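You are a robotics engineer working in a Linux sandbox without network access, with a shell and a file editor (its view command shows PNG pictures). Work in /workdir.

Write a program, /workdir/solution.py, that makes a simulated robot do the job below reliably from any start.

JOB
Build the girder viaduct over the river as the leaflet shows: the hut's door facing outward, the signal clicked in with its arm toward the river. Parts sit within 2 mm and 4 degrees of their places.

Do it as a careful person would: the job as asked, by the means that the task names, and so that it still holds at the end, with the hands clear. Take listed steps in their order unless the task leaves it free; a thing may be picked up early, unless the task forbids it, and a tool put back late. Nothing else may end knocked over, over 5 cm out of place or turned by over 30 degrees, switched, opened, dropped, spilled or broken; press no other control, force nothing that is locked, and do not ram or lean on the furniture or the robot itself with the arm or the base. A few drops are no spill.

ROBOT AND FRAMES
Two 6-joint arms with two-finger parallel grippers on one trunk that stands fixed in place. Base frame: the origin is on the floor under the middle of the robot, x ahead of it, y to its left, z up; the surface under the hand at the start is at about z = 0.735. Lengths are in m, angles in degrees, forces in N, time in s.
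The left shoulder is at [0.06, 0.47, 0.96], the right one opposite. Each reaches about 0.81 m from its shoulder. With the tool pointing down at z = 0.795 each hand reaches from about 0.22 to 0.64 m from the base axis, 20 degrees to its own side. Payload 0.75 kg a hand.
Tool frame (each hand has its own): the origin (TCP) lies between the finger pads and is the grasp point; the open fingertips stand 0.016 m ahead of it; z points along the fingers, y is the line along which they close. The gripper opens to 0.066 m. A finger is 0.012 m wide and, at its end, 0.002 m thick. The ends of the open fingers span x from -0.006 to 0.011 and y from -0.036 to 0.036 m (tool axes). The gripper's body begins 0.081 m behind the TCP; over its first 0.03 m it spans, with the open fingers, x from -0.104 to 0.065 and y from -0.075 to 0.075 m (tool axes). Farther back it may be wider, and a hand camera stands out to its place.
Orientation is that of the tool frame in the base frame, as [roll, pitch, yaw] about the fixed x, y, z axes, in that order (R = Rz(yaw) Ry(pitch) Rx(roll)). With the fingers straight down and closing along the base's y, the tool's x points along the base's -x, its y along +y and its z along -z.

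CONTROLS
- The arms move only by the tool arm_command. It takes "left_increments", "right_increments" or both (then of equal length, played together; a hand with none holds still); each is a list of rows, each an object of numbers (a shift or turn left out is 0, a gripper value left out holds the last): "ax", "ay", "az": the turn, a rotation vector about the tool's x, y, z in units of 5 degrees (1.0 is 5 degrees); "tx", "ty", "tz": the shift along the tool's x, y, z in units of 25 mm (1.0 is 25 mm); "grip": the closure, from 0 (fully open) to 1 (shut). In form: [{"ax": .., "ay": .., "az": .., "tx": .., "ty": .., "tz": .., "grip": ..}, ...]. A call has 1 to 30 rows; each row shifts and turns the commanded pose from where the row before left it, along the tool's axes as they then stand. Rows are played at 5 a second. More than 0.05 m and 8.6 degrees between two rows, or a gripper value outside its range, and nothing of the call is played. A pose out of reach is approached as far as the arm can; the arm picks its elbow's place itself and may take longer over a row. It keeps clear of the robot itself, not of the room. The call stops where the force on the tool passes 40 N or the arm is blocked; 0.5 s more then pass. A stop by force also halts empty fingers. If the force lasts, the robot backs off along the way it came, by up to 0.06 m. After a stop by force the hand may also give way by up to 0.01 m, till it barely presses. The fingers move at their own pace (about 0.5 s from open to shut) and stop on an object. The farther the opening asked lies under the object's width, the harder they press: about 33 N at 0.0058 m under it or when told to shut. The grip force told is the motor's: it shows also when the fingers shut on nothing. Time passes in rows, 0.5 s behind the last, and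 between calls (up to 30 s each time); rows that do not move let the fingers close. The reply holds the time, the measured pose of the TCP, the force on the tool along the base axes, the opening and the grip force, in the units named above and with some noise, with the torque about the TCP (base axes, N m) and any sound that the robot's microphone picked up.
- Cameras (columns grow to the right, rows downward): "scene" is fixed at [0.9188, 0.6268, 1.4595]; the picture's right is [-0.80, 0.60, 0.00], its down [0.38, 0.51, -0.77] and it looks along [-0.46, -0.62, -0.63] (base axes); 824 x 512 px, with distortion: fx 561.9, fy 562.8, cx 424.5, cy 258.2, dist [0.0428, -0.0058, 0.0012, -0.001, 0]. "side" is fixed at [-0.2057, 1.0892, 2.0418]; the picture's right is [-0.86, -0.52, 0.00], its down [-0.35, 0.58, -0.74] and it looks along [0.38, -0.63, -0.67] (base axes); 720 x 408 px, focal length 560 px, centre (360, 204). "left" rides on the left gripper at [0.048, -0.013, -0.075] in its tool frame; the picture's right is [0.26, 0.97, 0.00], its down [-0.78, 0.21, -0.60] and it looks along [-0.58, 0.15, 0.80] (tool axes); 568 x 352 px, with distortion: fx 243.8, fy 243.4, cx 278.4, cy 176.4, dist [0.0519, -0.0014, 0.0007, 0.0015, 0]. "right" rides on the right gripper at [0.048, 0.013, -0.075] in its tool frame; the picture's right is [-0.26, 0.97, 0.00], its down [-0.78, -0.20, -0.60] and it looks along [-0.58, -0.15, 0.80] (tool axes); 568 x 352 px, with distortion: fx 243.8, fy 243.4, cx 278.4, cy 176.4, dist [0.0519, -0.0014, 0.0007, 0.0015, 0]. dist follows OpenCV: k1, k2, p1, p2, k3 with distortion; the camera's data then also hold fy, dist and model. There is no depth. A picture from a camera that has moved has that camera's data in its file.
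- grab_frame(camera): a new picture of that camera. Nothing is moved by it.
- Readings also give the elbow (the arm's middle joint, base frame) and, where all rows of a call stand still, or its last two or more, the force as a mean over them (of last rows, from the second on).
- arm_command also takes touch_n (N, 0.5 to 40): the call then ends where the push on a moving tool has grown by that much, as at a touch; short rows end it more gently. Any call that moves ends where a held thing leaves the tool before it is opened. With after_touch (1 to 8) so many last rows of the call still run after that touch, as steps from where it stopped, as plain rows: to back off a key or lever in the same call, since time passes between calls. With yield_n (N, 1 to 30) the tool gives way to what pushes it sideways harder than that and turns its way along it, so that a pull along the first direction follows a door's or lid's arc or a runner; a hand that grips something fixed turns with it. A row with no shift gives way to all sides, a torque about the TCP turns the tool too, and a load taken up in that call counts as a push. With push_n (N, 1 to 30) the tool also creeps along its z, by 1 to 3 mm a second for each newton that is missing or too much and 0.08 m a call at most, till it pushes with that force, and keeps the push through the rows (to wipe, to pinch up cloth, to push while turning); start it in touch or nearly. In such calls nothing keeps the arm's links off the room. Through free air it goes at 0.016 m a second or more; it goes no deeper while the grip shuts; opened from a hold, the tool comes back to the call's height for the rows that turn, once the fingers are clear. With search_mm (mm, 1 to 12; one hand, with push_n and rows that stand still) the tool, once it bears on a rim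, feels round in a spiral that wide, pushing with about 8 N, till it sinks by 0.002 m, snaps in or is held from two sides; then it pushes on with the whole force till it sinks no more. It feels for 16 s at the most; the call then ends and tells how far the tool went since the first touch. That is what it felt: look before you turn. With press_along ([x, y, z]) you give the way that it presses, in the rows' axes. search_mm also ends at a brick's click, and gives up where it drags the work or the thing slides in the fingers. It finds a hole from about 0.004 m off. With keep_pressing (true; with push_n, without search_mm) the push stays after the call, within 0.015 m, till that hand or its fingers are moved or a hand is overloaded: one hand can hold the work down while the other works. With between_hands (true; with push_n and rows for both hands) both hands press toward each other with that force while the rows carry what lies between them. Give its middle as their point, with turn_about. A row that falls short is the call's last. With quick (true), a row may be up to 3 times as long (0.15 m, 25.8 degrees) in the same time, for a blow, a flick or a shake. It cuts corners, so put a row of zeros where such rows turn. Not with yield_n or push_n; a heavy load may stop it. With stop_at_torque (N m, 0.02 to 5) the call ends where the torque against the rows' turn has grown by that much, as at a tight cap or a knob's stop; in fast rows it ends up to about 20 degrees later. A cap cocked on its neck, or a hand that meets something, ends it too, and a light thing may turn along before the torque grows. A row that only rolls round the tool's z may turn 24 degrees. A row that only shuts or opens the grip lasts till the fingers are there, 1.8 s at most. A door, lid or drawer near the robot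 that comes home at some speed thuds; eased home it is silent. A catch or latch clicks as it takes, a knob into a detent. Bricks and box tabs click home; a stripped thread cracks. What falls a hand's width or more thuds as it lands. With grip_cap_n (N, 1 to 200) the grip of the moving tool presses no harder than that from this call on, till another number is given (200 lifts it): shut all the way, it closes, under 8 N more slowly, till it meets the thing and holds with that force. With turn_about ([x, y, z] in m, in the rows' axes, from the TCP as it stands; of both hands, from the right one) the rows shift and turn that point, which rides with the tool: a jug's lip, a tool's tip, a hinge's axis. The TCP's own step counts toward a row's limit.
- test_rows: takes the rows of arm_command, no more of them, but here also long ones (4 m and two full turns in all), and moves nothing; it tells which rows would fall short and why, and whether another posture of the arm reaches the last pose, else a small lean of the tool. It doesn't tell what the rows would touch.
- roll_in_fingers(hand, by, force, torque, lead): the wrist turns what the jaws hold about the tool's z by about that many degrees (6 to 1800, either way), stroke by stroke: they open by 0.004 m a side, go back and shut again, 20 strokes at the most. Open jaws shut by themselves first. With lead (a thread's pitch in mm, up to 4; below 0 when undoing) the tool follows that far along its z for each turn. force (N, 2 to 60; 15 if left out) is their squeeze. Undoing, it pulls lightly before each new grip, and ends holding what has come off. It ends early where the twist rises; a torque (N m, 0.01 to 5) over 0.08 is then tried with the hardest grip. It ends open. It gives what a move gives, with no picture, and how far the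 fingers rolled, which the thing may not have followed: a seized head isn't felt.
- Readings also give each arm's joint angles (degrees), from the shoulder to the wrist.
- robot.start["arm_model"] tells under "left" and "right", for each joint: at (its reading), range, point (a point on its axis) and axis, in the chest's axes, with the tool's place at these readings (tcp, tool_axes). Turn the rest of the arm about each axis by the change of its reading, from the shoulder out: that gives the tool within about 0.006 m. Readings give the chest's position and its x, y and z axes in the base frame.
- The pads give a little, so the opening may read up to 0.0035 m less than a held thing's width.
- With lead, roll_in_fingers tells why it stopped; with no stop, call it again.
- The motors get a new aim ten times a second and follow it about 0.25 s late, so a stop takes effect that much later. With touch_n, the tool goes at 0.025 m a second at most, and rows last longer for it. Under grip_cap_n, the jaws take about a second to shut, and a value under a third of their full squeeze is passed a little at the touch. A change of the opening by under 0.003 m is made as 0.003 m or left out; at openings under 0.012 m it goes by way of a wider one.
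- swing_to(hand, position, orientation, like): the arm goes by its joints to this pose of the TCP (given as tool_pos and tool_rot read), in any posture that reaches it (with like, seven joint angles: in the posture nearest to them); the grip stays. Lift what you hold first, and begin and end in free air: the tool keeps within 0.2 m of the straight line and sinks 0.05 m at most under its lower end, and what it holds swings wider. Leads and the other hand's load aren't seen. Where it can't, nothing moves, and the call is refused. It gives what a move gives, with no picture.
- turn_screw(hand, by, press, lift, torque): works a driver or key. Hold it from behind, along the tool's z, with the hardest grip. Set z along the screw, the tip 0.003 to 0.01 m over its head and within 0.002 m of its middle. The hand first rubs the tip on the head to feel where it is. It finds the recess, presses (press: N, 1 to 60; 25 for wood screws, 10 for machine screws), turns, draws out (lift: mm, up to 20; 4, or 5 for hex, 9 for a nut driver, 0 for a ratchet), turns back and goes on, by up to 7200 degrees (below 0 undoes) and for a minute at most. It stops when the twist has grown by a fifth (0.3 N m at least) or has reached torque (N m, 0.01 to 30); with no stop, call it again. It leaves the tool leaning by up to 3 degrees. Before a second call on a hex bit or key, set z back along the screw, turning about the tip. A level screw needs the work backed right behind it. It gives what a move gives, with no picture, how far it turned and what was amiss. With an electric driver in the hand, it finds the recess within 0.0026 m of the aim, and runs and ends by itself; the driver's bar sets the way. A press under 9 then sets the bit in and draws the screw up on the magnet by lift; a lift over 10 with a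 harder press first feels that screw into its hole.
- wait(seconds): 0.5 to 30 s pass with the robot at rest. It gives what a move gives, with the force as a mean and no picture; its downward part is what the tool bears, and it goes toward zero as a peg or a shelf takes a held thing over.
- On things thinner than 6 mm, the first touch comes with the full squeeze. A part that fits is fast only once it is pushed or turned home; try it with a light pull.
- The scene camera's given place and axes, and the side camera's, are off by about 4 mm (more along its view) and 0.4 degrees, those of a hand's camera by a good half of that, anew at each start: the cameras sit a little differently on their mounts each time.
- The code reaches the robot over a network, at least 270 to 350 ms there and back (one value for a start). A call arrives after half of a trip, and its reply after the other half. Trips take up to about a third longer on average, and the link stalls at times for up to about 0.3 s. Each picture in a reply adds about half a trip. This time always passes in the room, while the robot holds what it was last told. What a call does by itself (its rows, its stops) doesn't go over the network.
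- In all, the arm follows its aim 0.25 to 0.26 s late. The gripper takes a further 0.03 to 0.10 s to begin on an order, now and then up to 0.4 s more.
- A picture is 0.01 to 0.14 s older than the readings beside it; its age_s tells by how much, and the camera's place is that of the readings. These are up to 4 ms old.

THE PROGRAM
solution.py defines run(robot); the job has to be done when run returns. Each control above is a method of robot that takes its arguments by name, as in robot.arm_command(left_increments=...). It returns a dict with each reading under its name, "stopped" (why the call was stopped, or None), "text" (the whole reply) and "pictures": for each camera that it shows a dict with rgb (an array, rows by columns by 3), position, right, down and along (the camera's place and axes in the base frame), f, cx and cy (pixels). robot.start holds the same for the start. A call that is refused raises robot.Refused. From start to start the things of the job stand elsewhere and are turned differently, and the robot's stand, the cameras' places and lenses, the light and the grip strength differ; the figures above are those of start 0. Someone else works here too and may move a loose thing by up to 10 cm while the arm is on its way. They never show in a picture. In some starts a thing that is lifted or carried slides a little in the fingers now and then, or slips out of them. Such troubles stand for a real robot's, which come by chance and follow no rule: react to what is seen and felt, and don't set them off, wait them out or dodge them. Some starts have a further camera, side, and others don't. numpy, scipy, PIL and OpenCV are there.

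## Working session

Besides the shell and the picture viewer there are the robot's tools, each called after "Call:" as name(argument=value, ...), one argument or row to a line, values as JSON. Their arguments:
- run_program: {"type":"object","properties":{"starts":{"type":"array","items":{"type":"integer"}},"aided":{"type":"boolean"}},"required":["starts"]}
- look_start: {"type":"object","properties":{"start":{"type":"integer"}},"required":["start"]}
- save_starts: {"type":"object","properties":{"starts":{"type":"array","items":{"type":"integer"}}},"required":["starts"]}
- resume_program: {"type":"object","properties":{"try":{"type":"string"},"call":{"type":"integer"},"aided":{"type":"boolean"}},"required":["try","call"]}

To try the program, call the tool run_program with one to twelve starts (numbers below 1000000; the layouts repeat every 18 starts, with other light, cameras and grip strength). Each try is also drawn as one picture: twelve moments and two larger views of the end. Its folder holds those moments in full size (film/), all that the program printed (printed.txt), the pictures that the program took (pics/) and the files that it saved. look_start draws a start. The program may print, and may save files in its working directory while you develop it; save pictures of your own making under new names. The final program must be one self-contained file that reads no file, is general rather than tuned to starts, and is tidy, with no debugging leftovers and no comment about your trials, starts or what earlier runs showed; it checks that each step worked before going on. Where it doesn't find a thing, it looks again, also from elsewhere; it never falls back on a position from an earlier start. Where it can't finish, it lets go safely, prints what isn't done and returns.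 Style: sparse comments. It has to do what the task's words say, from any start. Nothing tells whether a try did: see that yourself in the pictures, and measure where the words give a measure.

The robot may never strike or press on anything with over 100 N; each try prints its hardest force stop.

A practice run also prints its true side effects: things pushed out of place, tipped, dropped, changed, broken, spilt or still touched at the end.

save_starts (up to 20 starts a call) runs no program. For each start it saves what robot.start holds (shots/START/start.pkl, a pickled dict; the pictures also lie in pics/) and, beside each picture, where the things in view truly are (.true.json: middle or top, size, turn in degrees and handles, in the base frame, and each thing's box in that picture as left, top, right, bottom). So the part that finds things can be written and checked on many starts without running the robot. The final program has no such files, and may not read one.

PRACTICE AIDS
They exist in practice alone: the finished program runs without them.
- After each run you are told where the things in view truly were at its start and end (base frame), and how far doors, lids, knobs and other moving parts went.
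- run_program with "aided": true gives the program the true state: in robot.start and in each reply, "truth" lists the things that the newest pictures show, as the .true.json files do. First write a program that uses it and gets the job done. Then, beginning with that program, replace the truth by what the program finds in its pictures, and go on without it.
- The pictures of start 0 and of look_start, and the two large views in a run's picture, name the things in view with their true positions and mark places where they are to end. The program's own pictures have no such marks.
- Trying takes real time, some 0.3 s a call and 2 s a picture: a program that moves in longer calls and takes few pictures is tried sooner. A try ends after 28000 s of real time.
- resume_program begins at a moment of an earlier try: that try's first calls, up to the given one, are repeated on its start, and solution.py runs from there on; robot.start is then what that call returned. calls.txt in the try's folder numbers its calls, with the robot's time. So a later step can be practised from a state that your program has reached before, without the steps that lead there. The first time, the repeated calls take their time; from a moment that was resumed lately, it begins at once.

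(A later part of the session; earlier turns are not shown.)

```bash
cd /workdir; cat src/f_arm.py src/g_world.py
```

```text
# ---------------------------------------------------------------- arms

ELBOW, FORE, REACH = np.array([60.0, 0.0, 300.0]), 300.0, 199.7  # shoulder to elbow, to wrist, to the TCP
UPPER = np.linalg.norm(ELBOW)
KINK = np.arctan2(ELBOW[0], ELBOW[2])
LOWEST = np.array([-100, -60, 14, -150, 15, -171]) * DEG  # clear of the stops and of the singular postures
HIGHEST = np.array([100, 68.5, 152, 150, 122, 171]) * DEG
OPEN = 66.0
TIP = 16.0
STICTION = np.array([0.15, 0.7, 0.3, 0.3, 0.3, 0.3]) * DEG  # how far a joint trails its command
SAG = np.array([0, -0.35, 0, 0, 0, 0]) * DEG


def chain(q):
    """Frames of the upper arm, the forearm, the wrist and the tool, seen from the shoulder."""
    upper = rot(2, q[..., 0]) @ rot(1, q[..., 1])
    fore = upper @ rot(1, q[..., 2] - np.pi / 2)
    wrist = fore @ rot(0, q[..., 3])
    tool = wrist @ rot(1, q[..., 4]) @ rot(0, q[..., 5]) @ rot(1, np.pi / 2)
    elbow = upper @ ELBOW
    centre = elbow + FORE * fore[..., 0]
    return (frame(upper @ rot(1, KINK - np.pi / 2)), frame(fore, elbow), frame(wrist, centre),
            frame(tool, centre + REACH * tool[..., 2]))


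def forward(q):
    return chain(q)[3]


def inverse(T):
    """Joint angles for tool poses seen from the shoulder; beyond its reach the elbow comes out straight."""
    w = T[..., :3, 3] - REACH * T[..., :3, 2]
    d = np.clip(np.linalg.norm(w, axis=-1), 20, UPPER + FORE - 1e-6)
    waist = np.arctan2(w[..., 1], w[..., 0])
    lean = np.arctan2(np.hypot(w[..., 0], w[..., 1]), w[..., 2])
    shoulder = lean - np.arccos((UPPER ** 2 + d * d - FORE ** 2) / (2 * UPPER * d)) - KINK
    elbow = np.pi + KINK - np.arccos((UPPER ** 2 + FORE ** 2 - d * d) / (2 * UPPER * FORE))
    M = np.swapaxes(rot(2, waist) @ rot(1, shoulder + elbow - np.pi / 2), -1, -2) @ T[..., :3, :3] @ rot(1, -np.pi / 2)
    return np.stack([waist, shoulder, elbow, np.arctan2(M[..., 1, 0], -M[..., 2, 0]),
                     np.arccos(np.clip(M[..., 0, 0], -1, 1)), np.arctan2(M[..., 0, 1], M[..., 0, 2])], -1)


def leeway(q):
    """How far the joints are from the ends of their useful ranges; the elbow counts from 12 degrees short of straight."""
    low = np.maximum(LOWEST, [-9, -9, KINK + 12 * DEG, -9, -9, -9])
    return np.minimum(q - low, HIGHEST - q).min(-1)


class Rigid:
    """An estimated pose: in the base frame, or in the tool frame of the arm that carries it."""

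    def __init__(self, local=None, arm=None):
        self.local, self.arm, self.slot = local, arm, None

    @property
    def pose(self):
        return self.arm.pose() @ self.local if self.arm else self.local


class Arm:
    """What an arm's motors read, what they were told, and how the true arm differs from that."""

    def __init__(self, hand, start):
        self.hand = hand
        self.shoulder = 1000 * (np.array(start["chest position"]) + start["arm_model"][hand]["point"][1])
        self.base = Rigid(frame(None, self.shoulder))
        self.bias, self.slack = np.zeros((2, 6))
        self.slot = self.held = None
        self.read(start)
        self.aim = self.joints
        self.drag = np.zeros(6)  # the friction that each joint has taken up, from -1 to 1
        self.mount = inv(shifted(forward(self.joints), self.shoulder)) @ given_pose(start["pictures"][hand])
        self.camera = Rigid(self.mount, self)

    def read(self, reply):
        if self.hand in reply.get("pictures", ()) and self.slot:
            told = given_pose(reply["pictures"][self.hand]) @ inv(self.mount)
            self.joints = inverse(shifted(told, -self.shoulder))
        if self.hand + "_tool_rot" not in reply:
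            return
        R = Rotation.from_euler("xyz", reply[self.hand + "_tool_rot"], degrees=True).as_matrix()
        self.joints = inverse(frame(R, 1000 * np.array(reply[self.hand + "_tool_pos"]) - self.shoulder))
        self.width = 1000 * reply[self.hand + "_width"]
        self.force = np.array(reply[self.hand + "_contact_force"])

    def frames(self, q=None):
        return [self.base.local @ T for T in chain((self.joints if q is None else q) + self.bias + self.slack)]

    def pose(self, q=None):
        return self.frames(q)[3]

    def solve(self, T):
        return inverse(inv(self.base.local) @ T) - self.bias - self.slack

    def jacobian(self):
        upper, fore, wrist, tool = self.frames()
        axes = np.array([self.base.local[:3, 2], upper[:3, 1], fore[:3, 1], fore[:3, 0], wrist[:3, 1], tool[:3, 2]])
        pivots = np.array([T[:3, 3] for T in (upper, upper, fore, wrist, wrist, wrist)])
        return np.r_[np.cross(axes, tool[:3, 3] - pivots).T, axes.T]

    def solids(self, own_view=False):
        upper, fore, _, tool = self.frames()
        posed = [(FINGERS[s], tool @ frame(None, (0, s * self.width / 2, 0))) for s in SIDES]
        return posed if own_view else posed + [(PALMS[self.hand], tool), (FOREARM, fore), (UPPER_ARM, upper)]


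# ---------------------------------------------------------------- the world, as a Kalman filter

SLACK = np.array([0.03, 0.03, 0.04, 0.06, 0.06, 0.1]) * DEG
SEEN = 0.42  # share of its edges that a thing must show to count as seen
ENOUGH = 9  # edge points needed to tell either way


class Body(Rigid):
    def __init__(self, kind, local=None, arm=None, model=None):
        super().__init__(local, arm)
        self.kind, self.model = kind, model or MODELS[kind]
        self.place = None
        self.support = None  # in the last picture, if that could tell


class World:
    """Estimates the arms' errors, the cameras' places and the things' poses together."""

    def __init__(self, start):
        self.rng = np.random.default_rng(0)
        self.P = np.zeros((0, 0))
        self.rigids = []
        self.arms = {hand: Arm(hand, start) for hand in HANDS}
        self.cameras, self.jaws = {}, {}
        for hand, arm in self.arms.items():
            arm.slot = self.extend(np.diag(np.r_[np.array([1, 1, 1, 3, 3, 4.5]) * DEG, SLACK] ** 2))
            self.add(arm.base, spread((8, 8, 3), (0.4, 0.4, 0.1)))
            self.cameras[hand] = self.add(arm.camera, self.mounting(arm.camera, 2, 0.25))
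            self.jaws[hand] = [self.add(Body("finger", T, arm, FINGERS[s]), spread(0.25, 0.5))
                               for s in SIDES for T in [frame(None, (0, s * arm.width / 2, 0))]]
        for name in set(start["pictures"]) - set(HANDS):
            camera = Rigid(given_pose(start["pictures"][name]))
            self.cameras[name] = self.add(camera, self.mounting(camera, 4, 0.45))
        self.river, self.board = (self.add(Body(kind), np.zeros((6, 6))) for kind in ("river scene", "board"))
        self.parts = [self.add(Body(kind), np.zeros((6, 6))) for kind, count in KIT.items() for _ in range(count)]

    @staticmethod
    def mounting(camera, mm, deg):
        turn = twice(camera.local[:3, :3])
        return turn @ spread((mm, mm, 2 * mm), deg) @ turn.T

    def extend(self, cov):
        n = len(self.P)
        self.P = np.pad(self.P, (0, len(cov)))
        self.P[n:, n:] = cov
        return slice(n, len(self.P))

    def add(self, rigid, cov):
        rigid.slot = self.extend(cov)
        self.rigids.append(rigid)
        return rigid

    def bodies(self):
        return [b for b in [self.river, self.board] + self.parts if b.local is not None]

    def still_life(self, without=()):
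        posed = [(b.model, b.pose) for b in self.bodies() if not b.arm and b not in without]
        return posed + ([] if self.board.local is None else [(MODELS["leaflet"], self.board.pose)])

    def moving(self, camera):
        posed = [(b.model, b.pose) for b in self.parts if b.arm]
        return posed + [solid for hand, arm in self.arms.items() for solid in arm.solids(hand == camera)]

    def tool_motion(self, arm):
        A = np.zeros((6, len(self.P)))
        A[:, arm.slot] = np.tile(arm.jacobian(), 2)
        A[:, arm.base.slot] = carry(arm.pose()[:3, 3] - arm.base.local[:3, 3])
        return A

    def motion(self, rigid):
        """The nudge of this pose for each change of the state."""
        A, turn = np.zeros((6, len(self.P))), np.eye(6)
        if rigid.arm:
            tool = rigid.arm.pose()
            A, turn = carry(rigid.pose[:3, 3] - tool[:3, 3]) @ self.tool_motion(rigid.arm), twice(tool[:3, :3])
        A[:, rigid.slot] = turn
        return A

    def relative(self, rigid, other):
        return self.motion(rigid) - carry(rigid.pose[:3, 3] - other.pose[:3, 3]) @ self.motion(other)

    def doubt(self, body, other=None):
        """How far this body's ends may be from where they are thought to be, against the river or another thing."""
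        A = self.relative(body, other or self.river)
        variance = np.diag(A @ self.P @ A.T)
        return np.sqrt(variance[:3].sum() + variance[3:].sum() * min(body.model.radius, 60) ** 2 / 2)

    def shift(self, dx):
        for arm in self.arms.values():
            arm.bias, arm.slack = np.array([arm.bias, arm.slack]) + dx[arm.slot].reshape(2, 6)
        for rigid in self.rigids:
            if rigid.local is not None:
                rigid.local = nudged(rigid.local, dx[rigid.slot])

    def redefine(self, rigid, A, cov):
        """Makes this pose's error A times the state's, plus fresh noise."""
        F = np.eye(len(self.P))
        F[rigid.slot] = A
        self.P = F @ self.P @ F.T
        self.P[rigid.slot, rigid.slot] += cov

    def put(self, body, pose, cov, beside=None):
        body.local, body.arm = pose, None
        A = carry(pose[:3, 3] - beside.pose[:3, 3]) @ self.motion(beside) if beside else 0
        self.redefine(body, A, cov)

    def loosen(self, body, cov):
        """Allows for a nudge, given in the base frame, that may have happened."""
        turn = twice(body.arm.pose()[:3, :3].T) if body.arm else np.eye(6)
        self.P[body.slot, body.slot] += turn @ cov @ turn.T

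    def attach(self, body, arm):
        tool, pose = arm.pose(), body.pose
        A = twice(tool[:3, :3].T) @ (self.motion(body) - carry(pose[:3, 3] - tool[:3, 3]) @ self.tool_motion(arm))
        body.local, body.arm, arm.held = inv(tool) @ pose, arm, body
        self.redefine(body, A, 0)

    def detach(self, body):
        A = self.motion(body)
        body.local, body.arm.held = body.pose, None
        body.arm = None
        self.redefine(body, A, 0)

    def assume(self, A, value, sigma):
        """Takes it as measured that A times the state's error is this value."""
        gain = np.linalg.solve(A @ self.P @ A.T + np.diag(np.square(sigma)), A @ self.P).T
        self.shift(gain @ value)
        self.P = self.P - gain @ A @ self.P

    def read(self, reply):
        """Takes in the motors' readings; what is loose in a joint changes as that joint moves."""
        for arm in self.arms.values():
            before = arm.joints
            arm.read(reply)
            kept = np.exp(-np.abs(arm.joints - before) / (25 * DEG))
            k = np.arange(arm.slot.start + 6, arm.slot.stop)
            self.P[k] *= kept[:, None]
            self.P[:, k] *= kept
            self.P[k, k] += SLACK ** 2 * (1 - kept ** 2)
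            arm.slack = arm.slack * kept

    def sight(self, view, camera, bodies):
        eye = self.cameras[camera]
        view.pose = eye.pose
        stage = Stage(view, self.still_life() + self.moving(camera))
        seen = [(b, Edges(stage, b.model, b.pose)) for b in bodies]
        return [(b, edges, self.relative(b, eye)) for b, edges in seen if len(edges) > 2]

    def fit(self, sightings, total, widths):
        """The change of state that fits these edges, when the state has already been changed by total."""
        dx, H = np.zeros(len(self.P)), 0
        for width in widths:
            H, g = np.zeros_like(self.P), np.zeros(len(self.P))
            for _, edges, A in sightings:
                weight, target = edges.information(edges.jacobian @ (A @ dx), width)
                own = edges.jacobian.T @ (edges.jacobian * weight[:, None])
                blunt = np.linalg.inv(np.eye(6) + own @ spread(0.04, 0.03))
                H += A.T @ (blunt @ own @ A)
                g += A.T @ (blunt @ (edges.jacobian.T @ (weight * target)))
            dx = np.linalg.solve(np.eye(len(H)) + self.P @ H, self.P @ g - total)
        return dx, H

    def track(self, view, camera, bodies, keep=True):
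        """Fits these bodies to a picture; tells the share of their edges found, or None if too few are in view."""
        sightings = self.sight(view, camera, bodies)
        if sum(edges.contrast.sum() for _, edges, _ in sightings) < ENOUGH:
            return None
        body, edges, A = max(sightings, key=lambda s: len(s[1]))
        cov = A @ self.P @ A.T + spread(0.01, 0.01)
        wander = np.sqrt(np.mean(np.concatenate([((e.jacobian @ (B @ self.P @ B.T)) * e.jacobian).sum(1)
                                                 for _, e, B in sightings])))
        starts = [np.zeros(6)]
        if wander > 1.1:
            starts = sweep([s[1] for s in sightings], body.pose[:3, 3], cov, self.rng)[0][:3]
        results = []
        for d in starts:
            total = self.P @ A.T @ np.linalg.solve(cov, d)
            self.shift(total)
            for reach, widths in ((4, (1.8, 1.4, 1.1)), (2.5, (1, 0.8, 0.7)))[int(wander < 0.5):]:
                seen = [(b, e.measure(reach), B) for b, e, B in self.sight(view, camera, bodies)]
                dx, H = self.fit(seen, total, widths)
                self.shift(dx)
                total = total + dx
            shares = np.array([(e.support(e.jacobian @ (B @ dx)), e.contrast.sum()) for _, e, B in seen]).reshape(-1, 2)
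            share = shares[:, 0] @ shares[:, 1] / (shares[:, 1].sum() + 1e-9)
            strain = (A @ total) @ np.linalg.solve(cov, A @ total)
            results.append((share - 0.002 * strain, share, total, H, seen, shares))
            self.shift(-total)
        _, share, total, H, seen, shares = max(results, key=lambda r: r[0])
        for (b, _, _), (own, mass) in zip(seen, shares):
            b.support = own if mass >= ENOUGH else None
        if keep and share >= SEEN:
            self.shift(total)
            self.P = np.linalg.solve(np.eye(len(H)) + self.P @ H, self.P)
            self.P = (self.P + self.P.T) / 2
        view.pose = self.cameras[camera].pose
        return share

    def observe(self, view, camera):
        """Takes in a picture: first the things that are well known, then the others one by one."""
        bodies = self.bodies()
        for b in bodies:
            b.support = None
            if b is not self.river:
                self.loosen(b, spread(0.015, 0.015))
        firm = [b for b in bodies if not b.arm and self.doubt(b) < 1]
        share = self.track(view, camera, firm)
        for b in bodies:
            if b not in firm:
                self.track(view, camera, [b])
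        return share
```

```bash
cd /workdir; cat src/h_space.py src/i_rig.py src/m_main.py
```

```text
# ---------------------------------------------------------------- free space

CELL, CORNER, CELLS = 1.5, np.array([0.0, -900.0]), (732, 1200)
MARGINS = np.array([1.5, 3, 6, 12, 24, 48])
HEADROOM = np.array([0.8, 2, 5, 10, 20, 40])


def studs(solids, spacing):
    """Points on the faces of these solids, about so far apart."""
    points = []
    for v in solids:
        sizes = [np.linalg.norm(v[EDGES[k:k + 4, 0]] - v[EDGES[k:k + 4, 1]], axis=1).max() for k in (0, 4, 8)]
        t = np.array(list(itertools.product(*(np.linspace(0, 1, int(size / spacing) + 2) for size in sizes))))
        t = t[(t % 1 == 0).any(1)]
        points.append(np.where(CORNERS, t[:, None], 1 - t[:, None]).prod(2) @ v)
    points = np.concatenate(points)
    return points[np.unique(np.round(points / (0.4 * spacing)), axis=0, return_index=True)[1]]


def depth_in(solids, points):
    """How deep each point lies in these solids; outside, at most minus its distance."""
    normals, offsets = planes_of(solids)
    flat = points.reshape(-1, 3)
    depth = np.full(len(flat), -1e9)
    for n, d in zip(normals, offsets):
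        depth = np.maximum(depth, (d - flat @ n.T).min(1))
    return depth.reshape(points.shape[:-1])


FINGER_STUDS = {s: (studs(FINGERS[s].solids[:1], 5), studs(FINGERS[s].solids[1:], 11)) for s in SIDES}
PALM_STUDS = {hand: studs(PALMS[hand].solids, 17) for hand in HANDS}
PART_STUDS = {kind: studs(MODELS[kind].solids, 8) for kind in KIT}


def probe(hand, width, load=None):
    """Points of a gripper and of its load in the tool's frame, and the number of the margin that each needs."""
    groups = [(points + (0, s * width / 2, 0), level) for s in SIDES for level, points in enumerate(FINGER_STUDS[s])]
    groups.append((PALM_STUDS[hand], 2))
    if load is not None:
        groups.append((apply(load[1], PART_STUDS[load[0]]), 0))
    return np.concatenate([g[0] for g in groups]), np.concatenate([np.full(len(g[0]), g[1]) for g in groups])


def stamp(height, model, T):
    normals = model.normals @ T[:3, :3].T
    for corners, n, d in zip(apply(T, model.solids), normals, model.offsets + normals @ T[:3, 3]):
        low = np.clip((corners.min(0)[:2] - CORNER) / CELL - 1, 0, CELLS).astype(int)
        high = np.clip((corners.max(0)[:2] - CORNER) / CELL + 2, 0, CELLS).astype(int)
        x, y = (CORNER[k] + CELL * (np.arange(low[k], high[k]) + 0.5) for k in (0, 1))
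        up = np.where(np.abs(n[:, 2]) < 1e-3, 1e-3, n[:, 2])
        d = d + 0.5 * (1 - np.abs(up))
        z = ((d[:, None] - n[:, :1] * x)[:, :, None] - (n[:, 1:2] * y)[:, None]) / up[:, None, None]
        top = np.minimum(z[up > 0].min(0), corners[:, 2].max())
        patch = height[low[0]:high[0], low[1]:high[1]]
        np.maximum(patch, np.where(top >= z[up < 0].max(0), top, 0), out=patch)


class Terrain:
    """The height of all that is on the table, widened by each of the margins."""

    def __init__(self, ground, posed):
        height = ground.copy()
        for model, T in posed:
            stamp(height, model, T)
        self.bare, layers = height, []
        for grow in np.diff(np.r_[0, MARGINS]) / CELL:
            shape = (cv2.MORPH_ELLIPSE, (int(2 * grow) + 1,) * 2) if grow < 5 else (cv2.MORPH_RECT, (int(1.8 * grow) | 1,) * 2)
            layers.append(cv2.dilate(layers[-1] if layers else height, cv2.getStructuringElement(*shape)))
        self.layers = np.array(layers)

    @staticmethod
    def cells(points):
        return tuple(np.clip((points[..., k] - CORNER[k]) / CELL, 0, CELLS[k] - 1).astype(int) for k in (0, 1))

    def room(self, poses, points, levels):
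        """How far these points could sink at each pose before one of them comes within its margin of something."""
        levels = np.minimum(levels, len(MARGINS) - 1)
        points = apply(np.float32(poses), np.float32(points))
        return (points[..., 2] - HEADROOM[levels] - self.layers[(levels, *self.cells(points))]).min(-1)


# ---------------------------------------------------------------- moving and looking

ROW = ("tx", "ty", "tz", "ax", "ay", "az")
PARKED = np.array([0, -25, 100, 0, 80, 0]) * DEG


class Trouble(Exception):
    """A step could not be done as planned."""


def eased(count):
    return (1 - np.cos(np.pi * np.arange(1, count + 1) / count)) / 2


def pace(a, b):
    """Rows needed between two postures at a moderate speed."""
    T = forward(a + (b - a) * np.linspace(0, 1, 5)[:, None])
    length = np.linalg.norm(np.diff(T[:, :3, 3], axis=0), axis=1).max()
    angle = np.linalg.norm(logm(np.swapaxes(T[:-1, :3, :3], 1, 2) @ T[1:, :3, :3]), axis=1).max()
    return int(max(4 * length / 18, 4 * angle / (4 * DEG), np.abs(b - a).max() / (6 * DEG))) + 2


def joined(postures):
    return np.concatenate([a + (b - a) * eased(pace(a, b))[:, None] for a, b in zip(postures, postures[1:])])


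class Rig:
    """Drives the arms and takes the pictures, keeping the world's estimate up to date."""

    def __init__(self, robot):
        self.robot, self.world = robot, World(robot.start)
        self.arms = self.world.arms
        self.clutter = np.full(CELLS, TABLE, np.float32)
        self.clutter[:int(170 / CELL)] = 850  # the robot's own stand
        for arm in self.arms.values():
            stamp(self.clutter, COLUMN, frame(None, arm.shoulder))

    def other(self, arm):
        return self.arms[HANDS[arm.hand == "left"]]

    def terrain(self, without=(), extra=()):
        return Terrain(self.clutter, self.world.still_life(without) + list(extra))

    def take_in(self, reply):
        before = {arm: arm.joints for arm in self.arms.values()}
        self.world.read(reply)
        for arm, joints in before.items():
            arm.drag = np.clip(arm.drag - (arm.joints - joints) / STICTION, -1, 1)

    def command(self, arm, aims, grip=None, **options):
        """Plays these joint aims, one to a row; tells why that ended early, if it did."""
        for first in range(0, len(aims), 30):
            poses = forward(np.r_[[arm.aim], aims[first:first + 30]])
            rows = [dict(zip(ROW, np.r_[D[:3, 3] / 25, logm(D[:3, :3]) / (5 * DEG)].tolist()))
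                    for D in inv(poses[:-1]) @ poses[1:]]
            if grip is not None:
                rows[0]["grip"] = float(np.clip(1 - grip / OPEN, 0, 1))
            reply = self.reply = self.robot.arm_command(**{arm.hand + "_increments": rows}, **options)
            drag = arm.drag
            self.take_in(reply)
            arm.aim, arm.drag = aims[first:first + 30][-1], drag
            why = reply["stopped"] or ("out of reach" if "out of reach" in reply["text"] else None)
            if why:
                LOG("STOP", arm.hand, reply["text"])  #dev
                arm.aim, arm.drag = arm.joints, -SAG / STICTION
                return why
        return None

    def follow(self, arm, postures, **options):
        """Moves through these postures, making up for the friction of each joint that turns back."""
        drag, aims = arm.drag, []
        arm.aim = arm.joints + SAG + STICTION * drag
        for step, q in zip(np.diff(np.r_[[arm.joints], postures], axis=0), postures):
            drag = np.clip(drag + np.clip(step / (0.03 * DEG), -1, 1), -1, 1)
            aims.append(q + SAG + STICTION * drag)
        arm.drag = drag
        why = self.command(arm, np.array(aims), **options)
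        REC("follow", arm.hand, postures[-1], arm.joints, arm.aim, arm.drag)  #dev
        return why

    def blocked(self, arm, postures, terrain, shape, extra):
        """For each posture, whether the arm comes nearer to something than the margins, raised by extra, allow."""
        _, fore, _, tool = arm.frames(postures)
        extra = np.broadcast_to(extra, len(postures))[:, None]
        bad = terrain.room(tool, shape[0], shape[1] + extra) < 0
        axis = np.linspace(0, FORE, 6)[:, None] * (1, 0, 0)
        bad |= terrain.room(fore, axis, np.full(6, 5)) < 0
        theirs = np.concatenate([apply(T, model.solids) for model, T in self.other(arm).solids()])
        mine = np.concatenate([apply(tool, shape[0][::5]), apply(fore, axis)], 1)
        near = ((mine > theirs.min((0, 1)) - 70) & (mine < theirs.max((0, 1)) + 70)).all(2)
        slack = np.full(near.shape, -1e9)
        slack[near] = depth_in(theirs, mine[near])
        slack[:, -6:] += 35
        return bad | (slack.max(1) > -12 - 6 * extra[:, 0])

    def route(self, arm, goal, terrain):
        """The postures of a short way to the goal that keeps well clear of things, and more closely near its ends."""
        shape = probe(arm.hand, arm.width, arm.held and (arm.held.kind, arm.held.local))
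        ends = arm.pose(np.array([arm.joints, goal]))

        def clear(a, b, most):
            q = a + (b - a) * np.linspace(0, 1, 3 * pace(a, b))[:, None]
            away = np.linalg.norm(arm.pose(q)[:, None, :3, 3] - ends[:, :3, 3], axis=2).min(1)
            extra = np.minimum(np.searchsorted((14, 30, 55), away), most)
            return not self.blocked(arm, q[away > 5], terrain, shape, extra[away > 5]).any()

        def exits(q, T, most):
            inward = unit((arm.base.local[:3, 3] - T[:3, 3]) * (1, 1, 0))
            moves = [h * UP + d * inward - b * T[:3, 2] for h in (0, 25, 55, 100, 160, 240)
                     for d, b in ((0, 0), (0, 45), (70, 0), (160, 0))][1:]
            postures = np.clip(arm.solve(np.array([shifted(T, m) for m in moves])), LOWEST, HIGHEST)
            return [q] + [p for p in postures if clear(q, p, most)]

        for most in (3, 2, 1, 0):
            if clear(arm.joints, goal, most):
                return [arm.joints, goal]
            pairs = list(itertools.product(exits(arm.joints, ends[0], most), exits(goal, ends[1], most)))
            ways = np.array([(arm.joints, a, b, goal) for a, b in pairs])
            lengths = np.linalg.norm(np.diff(arm.pose(ways)[..., :3, 3], axis=1), axis=2).sum(1)
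            for way in ways[np.argsort(lengths)]:
                if clear(way[1], way[2], most):
                    return [q for k, q in enumerate(way) if k == 0 or (q != way[k - 1]).any()]
        raise Trouble("no free way for the %s arm" % arm.hand)

    def travel(self, arm, goal, terrain=None, **options):
        why = self.follow(arm, joined(self.route(arm, goal, terrain or self.terrain())), **options)
        if why:
            raise Trouble("the %s arm stopped on its way: %s" % (arm.hand, why))

    def park(self, arm):
        if np.abs(arm.joints - PARKED).max() > 8 * DEG:
            self.travel(arm, PARKED)

    def picture(self, camera):
        reply = self.robot.grab_frame(camera=camera)
        self.take_in(reply)
        return View(reply["pictures"][camera])

    def look(self, camera):
        view = self.picture(camera)
        view.camera, view.share = camera, self.world.observe(view, camera)
        view.arms = self.world.moving(camera)
        return view

    def viewpoints(self, arm, focus, distance, elevations, terrain, extra=3):
        """Free postures in which the hand's camera has the focus in the half of its picture that the fingers leave clear."""
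        turn, dip, spin = np.array(list(itertools.product(range(0, 360, 20), elevations, range(0, 360, 30)))).T * DEG
        R = rot(2, turn) @ rot(1, np.pi / 2 + dip) @ rot(2, spin)
        q = arm.solve(frame(R @ rot(0, -15 * DEG), focus - distance * R[:, :, 2]) @ inv(arm.camera.local))
        q = q[(leeway(q) > 4 * DEG) & (np.abs(q[:, 3]) < 100 * DEG)]
        return q[~self.blocked(arm, q, terrain, probe(arm.hand, arm.width), extra)] if len(q) else q

    def sightlines(self, arm, postures, points):
        """For each posture and point: pixels to the millimetre, zero if out of sight, and the direction of the look."""
        cameras = arm.pose(postures) @ arm.camera.local
        local = apply(inv(cameras), points)
        x, y = np.moveaxis(local[..., :2] / np.maximum(local[..., 2:], 1), -1, 0)
        shown = (np.abs(x) < 1) & (np.abs(y) < 0.62) & ((y < -0.08) | (np.abs(x) > 0.62))
        lines = points - cameras[:, None, :3, 3]
        return shown * 244 / np.linalg.norm(lines, axis=2), unit(lines)


def survey(rig, points, count):
    """Pictures from above that show these points from several sides."""
    terrain = rig.terrain()
    terrain.layers = np.maximum(terrain.layers, MAT + 125)
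    options = []
    for arm in rig.arms.values():
        spots = points[rig.world.rng.permutation(len(points))[:24]]
        q = np.concatenate([rig.viewpoints(arm, spot, 275 / np.sin(dip * DEG), [dip], terrain) for spot in spots for dip in (55, 75)])
        q = q[rig.world.rng.permutation(len(q))[:700]]
        sharp, lines = rig.sightlines(arm, q, points)
        options += [(arm, *option) for option in zip(q, np.minimum(sharp / 0.75, 1) ** 2, lines)]
    sharp, lines = (np.array([option[k] for option in options], np.float32) for k in (2, 3))
    need, chosen = np.ones_like(sharp), []
    for _ in range(count):
        k = np.argmax((sharp * need).sum(1))
        chosen.append(options[k][:2])
        alike = np.exp(((lines * lines[k]).sum(2) - 1) / 0.15)
        need *= 1 - sharp[k] * (0.55 + 0.42 * alike)
    views = []
    for arm in rig.arms.values():
        todo = [q for owner, q in chosen if owner is arm]
        if todo:
            rig.park(rig.other(arm))
        while todo:
            k = np.argmin([np.abs(q - arm.joints).sum() for q in todo])
            rig.travel(arm, todo.pop(k), terrain)
            views.append(rig.look(arm.hand))
            LOG(arm.hand, arm.joints / DEG, views[-1].share)  #dev
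    return views


def run(robot):
    rig = Rig(robot)
    world = rig.world
    views = {camera: View(picture) for camera, picture in robot.start["pictures"].items()}
    for hand in HANDS:
        world.track(views[hand], hand, world.jaws[hand])
    lock_on_river(world, views)
    for camera, view in views.items():
        world.observe(view, camera)
    points = apply(world.river.pose, grid(np.arange(-490, 491, 28), np.arange(-230, 181, 28), 0).reshape(-1, 3))
    local = apply(inv(world.river.pose), points)
    points = points[(local[:, 1] < 116) | (np.abs(local[:, 0]) > 210)]
    views = survey(rig, points, 14)
    for arm in rig.arms.values():
        rig.park(arm)
    views.append(rig.look("scene"))
    DUMP("survey", (world, views))  #dev
```

```bash
cd /workdir; cat src/j_find.py
```

```text
# ---------------------------------------------------------------- finding the river scene

def grid(xs, ys, z):
    return np.stack(np.broadcast_arrays(xs[:, None], ys[None, :], z), -1).astype(float)


def river_guesses(view, cell=6):
    """Level poses at which a picture shows the river scene's pattern of grass and water."""
    span = np.arange(-35, 36) * cell
    xs, ys = np.arange(-100, 1200, cell), np.arange(-800, 800, cell)
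    pixel, depth = view.project(grid(xs, ys, MAT + 25))
    shown = view.shows(pixel) & (depth > 50)
    tone = tone_of(view.colours(pixel))[..., 1:]
    tone = np.float32(np.clip(tone - np.median(tone[shown], 0), -0.6, 0.6) * shown[..., None])
    plan = grid(span, span, 0.0)
    model = MODELS["river scene"]
    top = model.skin_normal[:, 2] > 0.5
    nearest = np.linalg.norm(plan[:, :, None, :2] - model.skin[top, :2], axis=-1).argmin(-1)
    margin = np.max(np.abs(plan[..., :2]) - model.high[:2], -1)
    pattern = TONES[np.where(margin < 0, model.skin_material[top][nearest], MATERIALS.index("mat"))][..., 1:]
    pattern = np.float32((pattern - pattern[margin < 24].mean(0)) * (margin < 24)[..., None])
    guesses = []
    for yaw in range(0, 360, 6):
        turned = cv2.warpAffine(pattern, cv2.getRotationMatrix2D((35, 35), yaw, 1), (71, 71))
        _, score, _, (j, i) = cv2.minMaxLoc(cv2.matchTemplate(tone, turned, cv2.TM_CCORR))
        guesses.append((score, frame(rot(2, yaw * DEG), (xs[i + 35], ys[j + 35], MAT))))
    scores = np.array([score for score, _ in guesses])
    peaks = np.nonzero((scores >= np.roll(scores, 1)) & (scores >= np.roll(scores, -1)))[0]
    return [guesses[k][1] for k in peaks[np.argsort(-scores[peaks])][:3]]


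def lock_on_river(world, views):
    """Puts the river scene and its board where one of these pictures shows them best."""
    doubt = spread((25, 25, 0.3), (0.05, 0.05, 3))
    trials = []
    for camera, view in views.items():
        for rank, guess in enumerate(river_guesses(view)):
            world.put(world.river, guess, doubt)
            trials.append(((world.track(view, camera, [world.river], keep=False) or 0) - 0.04 * rank, camera, guess))
    for share, camera, guess in sorted(trials, key=lambda t: -t[0])[:2]:
        world.put(world.river, guess, doubt)
        if (world.track(views[camera], camera, [world.river]) or 0) > 0.66:
            world.put(world.board, world.river.pose, spread((0.4, 0.4, 0.02), (0.01, 0.01, 0.15)), world.river)
            return True
    world.river.local = None
    return False


# ---------------------------------------------------------------- finding the parts

def likeness(tone, wanted, darker, lighter, slack):
    d = tone - wanted
    shade = np.maximum(np.maximum(d[..., 0] - lighter, -darker - d[..., 0]), 0)
    return np.exp(-0.5 * ((shade / 0.08) ** 2 + (d[..., 1] ** 2 + 0.6 * d[..., 2] ** 2) / slack ** 2))


class Clues:
    """Where a picture differs from what is known to be there, at half its size."""

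    def __init__(self, world, view):
        self.view = view
        stage = self.stage = Stage(view, world.still_life() + view.arms)
        pixels = grid(np.arange(0.5, view.size[1], 2), np.arange(0.5, view.size[0], 2), 0)[..., 1::-1]
        shape = pixels.shape[:2]
        depth, solid, side = stage.cast(pixels.reshape(-1, 2))
        material, expected = stage.material[solid].reshape(shape), stage.tones(solid, side).reshape(shape + (3,))
        tone = tone_of(cv2.resize(cv2.GaussianBlur(view.rgb, (0, 0), 0.7), shape[::-1], interpolation=cv2.INTER_AREA))
        rays = view.rays(pixels.reshape(-1, 2)) @ view.pose[:3, :3].T
        reach = (view.pose[2, 3] - TABLE) / np.maximum(-rays[:, 2], 1e-3)
        spot = apply(inv(world.board.pose), view.pose[:3, 3] + reach[:, None] * rays).reshape(shape + (3,))
        shown = view.shows(pixels)
        mat = (material == MATERIALS.index("mat")) & shown
        beyond = (material < 0) & ((np.abs(spot[..., 0]) > 750) | (spot[..., 1] < -232) | (spot[..., 1] > 450))
        table = (material < 0) & shown & ~beyond
        self.usable = mat.sum() > 500
        if not self.usable:
            return
        near = table & (np.abs(spot[..., 0]) < 520) & (spot[..., 1] > -215) & (spot[..., 1] < 330)
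        cast = np.median(tone[mat], 0) - TONES[MATERIALS.index("mat")]
        tone -= cast
        wooden = near & (tone[..., 1] > 0) & (tone[..., 2] < -0.05)
        expected[table] = np.median(tone[wooden], 0) if wooden.sum() > 50 else TONES[MATERIALS.index("table")]
        rough = np.sqrt(cv2.blur(cv2.Laplacian(tone[..., 0], cv2.CV_32F) ** 2, (3, 3)))
        smooth = np.exp(-(np.maximum(rough / np.median(rough[mat | wooden]) - 1.8, 0) / 1.5) ** 2)
        ground = (mat | table) * likeness(tone, expected, 0.6, 0.5, 0.04) * smooth + 1e-3
        light = cv2.GaussianBlur(ground * (tone - expected)[..., 0], (0, 0), 14) / cv2.GaussianBlur(ground, (0, 0), 14)
        tone[..., 0] -= np.clip(light, -0.6, 0.5)
        self.known = np.select([mat, table], [likeness(tone, expected, 0.22, 0.25, 0.028),
                                              likeness(tone, expected, 0.2, 0.2, 0.05) * (0.3 + 0.7 * smooth)],
                               likeness(tone, expected, 0.4, 0.4, 0.1))
        self.known[table & (view.rgb[view.index(pixels)].min(-1) > 200)] = 1
        blind = np.isin(material, [MATERIALS.index(name) for name in ("card", "finger")]) | beyond | ~shown
        self.blind = cv2.dilate(np.uint8(blind), np.ones((3, 3), np.uint8)) > 0
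        self.depth = cv2.erode(np.float32(depth.reshape(shape)), np.ones((3, 3), np.uint8))
        self.tone, self.maps = tone, {}

    def evidence(self, kind):
        """From -1 to 1: whether each pixel shows a part of this kind rather than what is known."""
        if kind not in self.maps:
            like = np.sqrt(np.max([likeness(self.tone, TONES[m], 0.95, 0.3, 0.045 + 0.2 * np.linalg.norm(TONES[m, 1:]))
                                   for m in np.unique(MODELS[kind].skin_material)], 0))
            self.maps[kind] = np.float32((1 - self.known) * (1.2 * like - 0.2) + self.known * (0.5 * like - 0.9))
        return self.maps[kind]

    def locate(self, points):
        """The place of each point in the maps, and the weight of the look at it: zero where it is hidden."""
        pixel, depth = self.view.project(points)
        at = tuple(k // 2 for k in self.view.index(pixel))
        clear = (depth > 20) & (depth < self.depth[at] + 8) & ~self.blind[at]
        return at, clear * np.minimum(self.view.f / np.maximum(depth, 1), 1) ** 2


class Volume:
    """What several pictures tell about the space over a part of the table."""
    VOXEL = 3.0

    def __init__(self, clues, low, high):
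        self.low = np.array(low, float)
        xs, ys, zs = (np.arange(a, b, self.VOXEL) for a, b in zip(low, high))
        self.shape = np.array([len(xs), len(ys), len(zs)])
        points = np.stack(np.meshgrid(xs, ys, zs, indexing="ij"), -1).reshape(-1, 3)
        self.filled, self.seen, known = np.ones(len(points), np.float32), *np.zeros((2, len(points)), np.float32)
        for c in clues:
            at, weight = c.locate(points)
            self.filled *= 1 - 0.85 * c.known[at] * (weight > 0)
            self.seen += weight
            known += weight * c.known[at]
        self.odd = np.nonzero(known < 0.8 * self.seen)[0]
        self.looks = [(c, *c.locate(points[self.odd])) for c in clues]

    def evidence(self, kind):
        total = -0.7 * self.seen
        total[self.odd] = sum(weight * c.evidence(kind)[at] for c, at, weight in self.looks)
        return total / (self.seen + 0.05)

    def index(self, points):
        k = np.clip((points - self.low) / self.VOXEL + 0.5, 0, self.shape - 1).astype(np.int32)
        return (k[..., 0] * self.shape[1] + k[..., 1]) * self.shape[2] + k[..., 2]

    def hunches(self, kind, spots, count):
        """For each way of lying, the poses over these spots at which such a part best fills what is unexplained."""
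        model, evidence, crowd = MODELS[kind], self.evidence(kind), self.filled * (self.seen > 0)
        halo = model.skin + 7 * model.skin_normal
        halo = halo[depth_in(model.solids, halo) < -5]
        found = []
        for n, (rest, tipping) in enumerate(RESTS[kind]):
            inner, outer = apply(rest, model.skin[:70] - 1.5 * model.skin_normal[:70]), apply(rest, halo)
            outer = outer[outer[:, 2] > 2][:50]
            core = np.sort(inner[:, 2])[5:50:8, None] * UP
            first = evidence[self.index(spots[:, None] + core)].mean(1)
            likely = spots[np.argsort(-first)[:min(1200, (first > -0.15).sum())]]
            if not len(likely) or tipping < 6 * DEG and n != 1:
                continue
            step = min(15, 500 / model.radius)
            turns = rot(2, np.arange(0, 360 / (len(TWINS[kind]) if abs(rest[2, 2]) > 0.9 else 1), step) * DEG)
            score = np.array([evidence[self.index(likely[:, None] + inner @ R.T)].mean(1)
                              - 0.6 * crowd[self.index(likely[:, None] + outer @ R.T)].mean(1) for R in turns])
            best = score.max(0)
            for _ in range(count + 2):
                k = best.argmax()
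                if best[k] < -0.3:
                    break
                yaws = [score[:, k].argmax()]
                for other in np.argsort(-score[:, k]):
                    if score[other, k] > best[k] - 0.12 and all(abs(other - y) % (len(turns) - 1) * step > 40 for y in yaws):
                        yaws.append(other)
                found += [(score[y, k] - 0.03 * (n > 0), frame(turns[y], likely[k]) @ rest) for y in yaws[:4]]
                best[np.linalg.norm(likely - likely[k], axis=1) < 22] = -9
        return sorted(found, key=lambda f: -f[0])


def settled(kind, T, terrain):
    """This pose, lowered and tilted till the part lies on what is under it."""
    points, centre = apply(T, PART_STUDS[kind]), apply(T, FILLING[kind]).mean(0)
    points = points[points[:, 2] < points[:, 2].min() + 12]
    arm = points - centre
    lifts = np.c_[np.ones(len(arm)), arm[:, 1], -arm[:, 0]]
    best = linprog((1, 0, 0), -lifts, points[:, 2] - terrain.bare[terrain.cells(points)], bounds=[(-60, 60)] + 2 * [(-0.4, 0.4)])
    if best.x is None:
        return T
    return nudged(T, carry(T[:3, 3] - centre) @ np.r_[0, 0, best.x, 0])


class Fit:
    """A part laid on the edges in the pictures that show it best, and how well they bear it out."""

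    def __init__(self, kind, T, clues, terrain, rng):
        self.kind, self.pose, self.merit, self.support, self.colour = kind, T, -1e9, 0, 0
        model = MODELS[kind]
        skin = model.skin[:150] - model.skin_normal[:150]
        sights = sorted(clues, key=lambda c: -c.locate(apply(T, skin[:30]))[1].sum())[:4]
        points = apply(T, PART_STUDS[kind])
        ground = terrain.bare[terrain.cells(points)]
        cov = spread((3, 3, 0.5), (0.7, 0.7, 6))
        if np.ptp(ground) < 1 or abs(np.quantile(ground, 0.4) - MAT) < 0.5 and ground.max() < MAT + 7:
            T = shifted(T, (np.quantile(ground, 0.4) - points[:, 2].min()) * UP)
        else:
            T, cov = settled(kind, T, terrain), spread((3, 3, 2.5), (4, 4, 6))

        def edges():
            return [e for e in (Edges(Stage(c.view, [(model, T)], c.stage), model, T) for c in sights) if len(e)]

        groups = edges()
        if sum(map(len, groups)) < 20:
            return
        total = sweep(groups, T[:3, 3], cov, rng, 160)[0][0]
        T = nudged(T, total)
        for reach, widths in ((4, (1.8, 1.3)), (2.5, (1, 0.8))):
            groups, d = [e.measure(reach) for e in edges()], np.zeros(6)
            for width in widths:
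                fits = [(e.jacobian, *e.information(e.jacobian @ d, width)) for e in groups]
                H = np.linalg.inv(cov) + sum(J.T @ (J * weight[:, None]) for J, weight, _ in fits)
                d = np.linalg.solve(H, sum(J.T @ (weight * target) for J, weight, target in fits) - np.linalg.solve(cov, total))
            T, total = nudged(T, d), total + d
        mass = sum(e.contrast.sum() for e in groups)
        looks = [(c.evidence(kind)[at], weight) for c in clues for at, weight in [c.locate(apply(T, skin))]]
        self.pose = T
        self.support = sum(e.match(e.jacobian @ d, 0.8)[0] @ e.contrast for e in groups) / (mass + 3)
        self.colour = sum(value @ weight for value, weight in looks) / (sum(weight.sum() for _, weight in looks) + 1)
        self.merit = (self.support - 0.45 + 0.25 * (self.colour - 0.3)) * np.sqrt(mass)

    def lookalikes(self):
        """Other poses that a picture could confuse with this one."""
        if "deck" in self.kind or "girder" in self.kind:
            return [self.pose @ frame(None, (s * 8, 0, 0)) for s in SIDES]
        centre = apply(self.pose, FILLING[self.kind]).mean(0)
        turns = range(45, 360, 45) if self.kind == "signal" else (90, 180, 270)
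        poses = [frame(R, centre - R @ centre) @ self.pose for R in rot(2, np.array(turns) * DEG)]
        if self.pose[2, 2] < 0.7:
            poses += [self.pose @ frame(rot(2, turn * DEG)) for turn in (90, 180, 270)]
        return poses

    def overlaps(self, other):
        pairs = ((self, other), (other, self))
        return np.linalg.norm((self.pose - other.pose)[:3, 3]) < 130 and any(
            (MODELS[a.kind].inside(apply(inv(a.pose) @ b.pose, FILLING[b.kind][:200])) >= 0).mean() > 0.15 for a, b in pairs)


def allot(fits, lost, found):
    """The best fits that do not overlap, one for each lost part at most."""
    chosen = {}
    for fit in sorted(fits, key=lambda f: -f.merit):
        body = next((b for b in lost if b.kind == fit.kind and b not in chosen), None)
        if body and fit.merit > 0 and not any(fit.overlaps(other) for other in found + list(chosen.values())):
            chosen[body] = fit
    return chosen


def find_parts(world, views, terrain, low, high, sure):
    """Looks between these corners for the parts whose places are not known; puts those that it is sure of, and gives the others' best fits."""
    clues = [c for c in (Clues(world, view) for view in views) if c.usable]
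    lost = [b for b in world.parts if b.local is None]
    found = [b for b in world.parts if b.local is not None]
    volume = Volume(clues, (*low, TABLE + 1.5), (*high, MAT + 100))
    spots = grid(np.arange(low[0], high[0], 4), np.arange(low[1], high[1], 4), 0).reshape(-1, 3)
    spots = spots[apply(inv(world.board.pose), spots)[:, 1] > -228]
    spots[:, 2] = cv2.erode(terrain.bare, np.ones((5, 5), np.uint8))[terrain.cells(spots)]
    fits = []
    for kind in dict.fromkeys(b.kind for b in lost):
        count = sum(b.kind == kind for b in lost)
        hunches = [T for _, T in volume.hunches(kind, spots, count)][:4 * count + (4 if len(lost) > 5 else 14)]
        if kind == "signal":
            hunches.append(world.board.pose @ frame(None, HOLDER))
        fits += [Fit(kind, T, clues, terrain, world.rng) for T in hunches]
    doubtful = list(allot(fits, lost, found).values())
    doubtful += [max(rivals, key=lambda f: f.merit) for kind in KIT for fit in doubtful if kind != fit.kind and kind[-4:] == fit.kind[-4:]
                 for rivals in [[f for f in fits if f.kind == kind and f.overlaps(fit)]] if rivals]
    for fit in doubtful:
        fits += [Fit(fit.kind, T, clues, terrain, world.rng) for T in fit.lookalikes()]
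    chosen = allot(fits, lost, found)
    FITS[:] = [fits, chosen]  #dev
    for body, fit in chosen.items():
        if fit.support > sure and fit.colour > 0:
            world.put(body, fit.pose, spread(0.8, 1.2), world.river)
    return volume, [fit for body, fit in chosen.items() if body.local is None]
```

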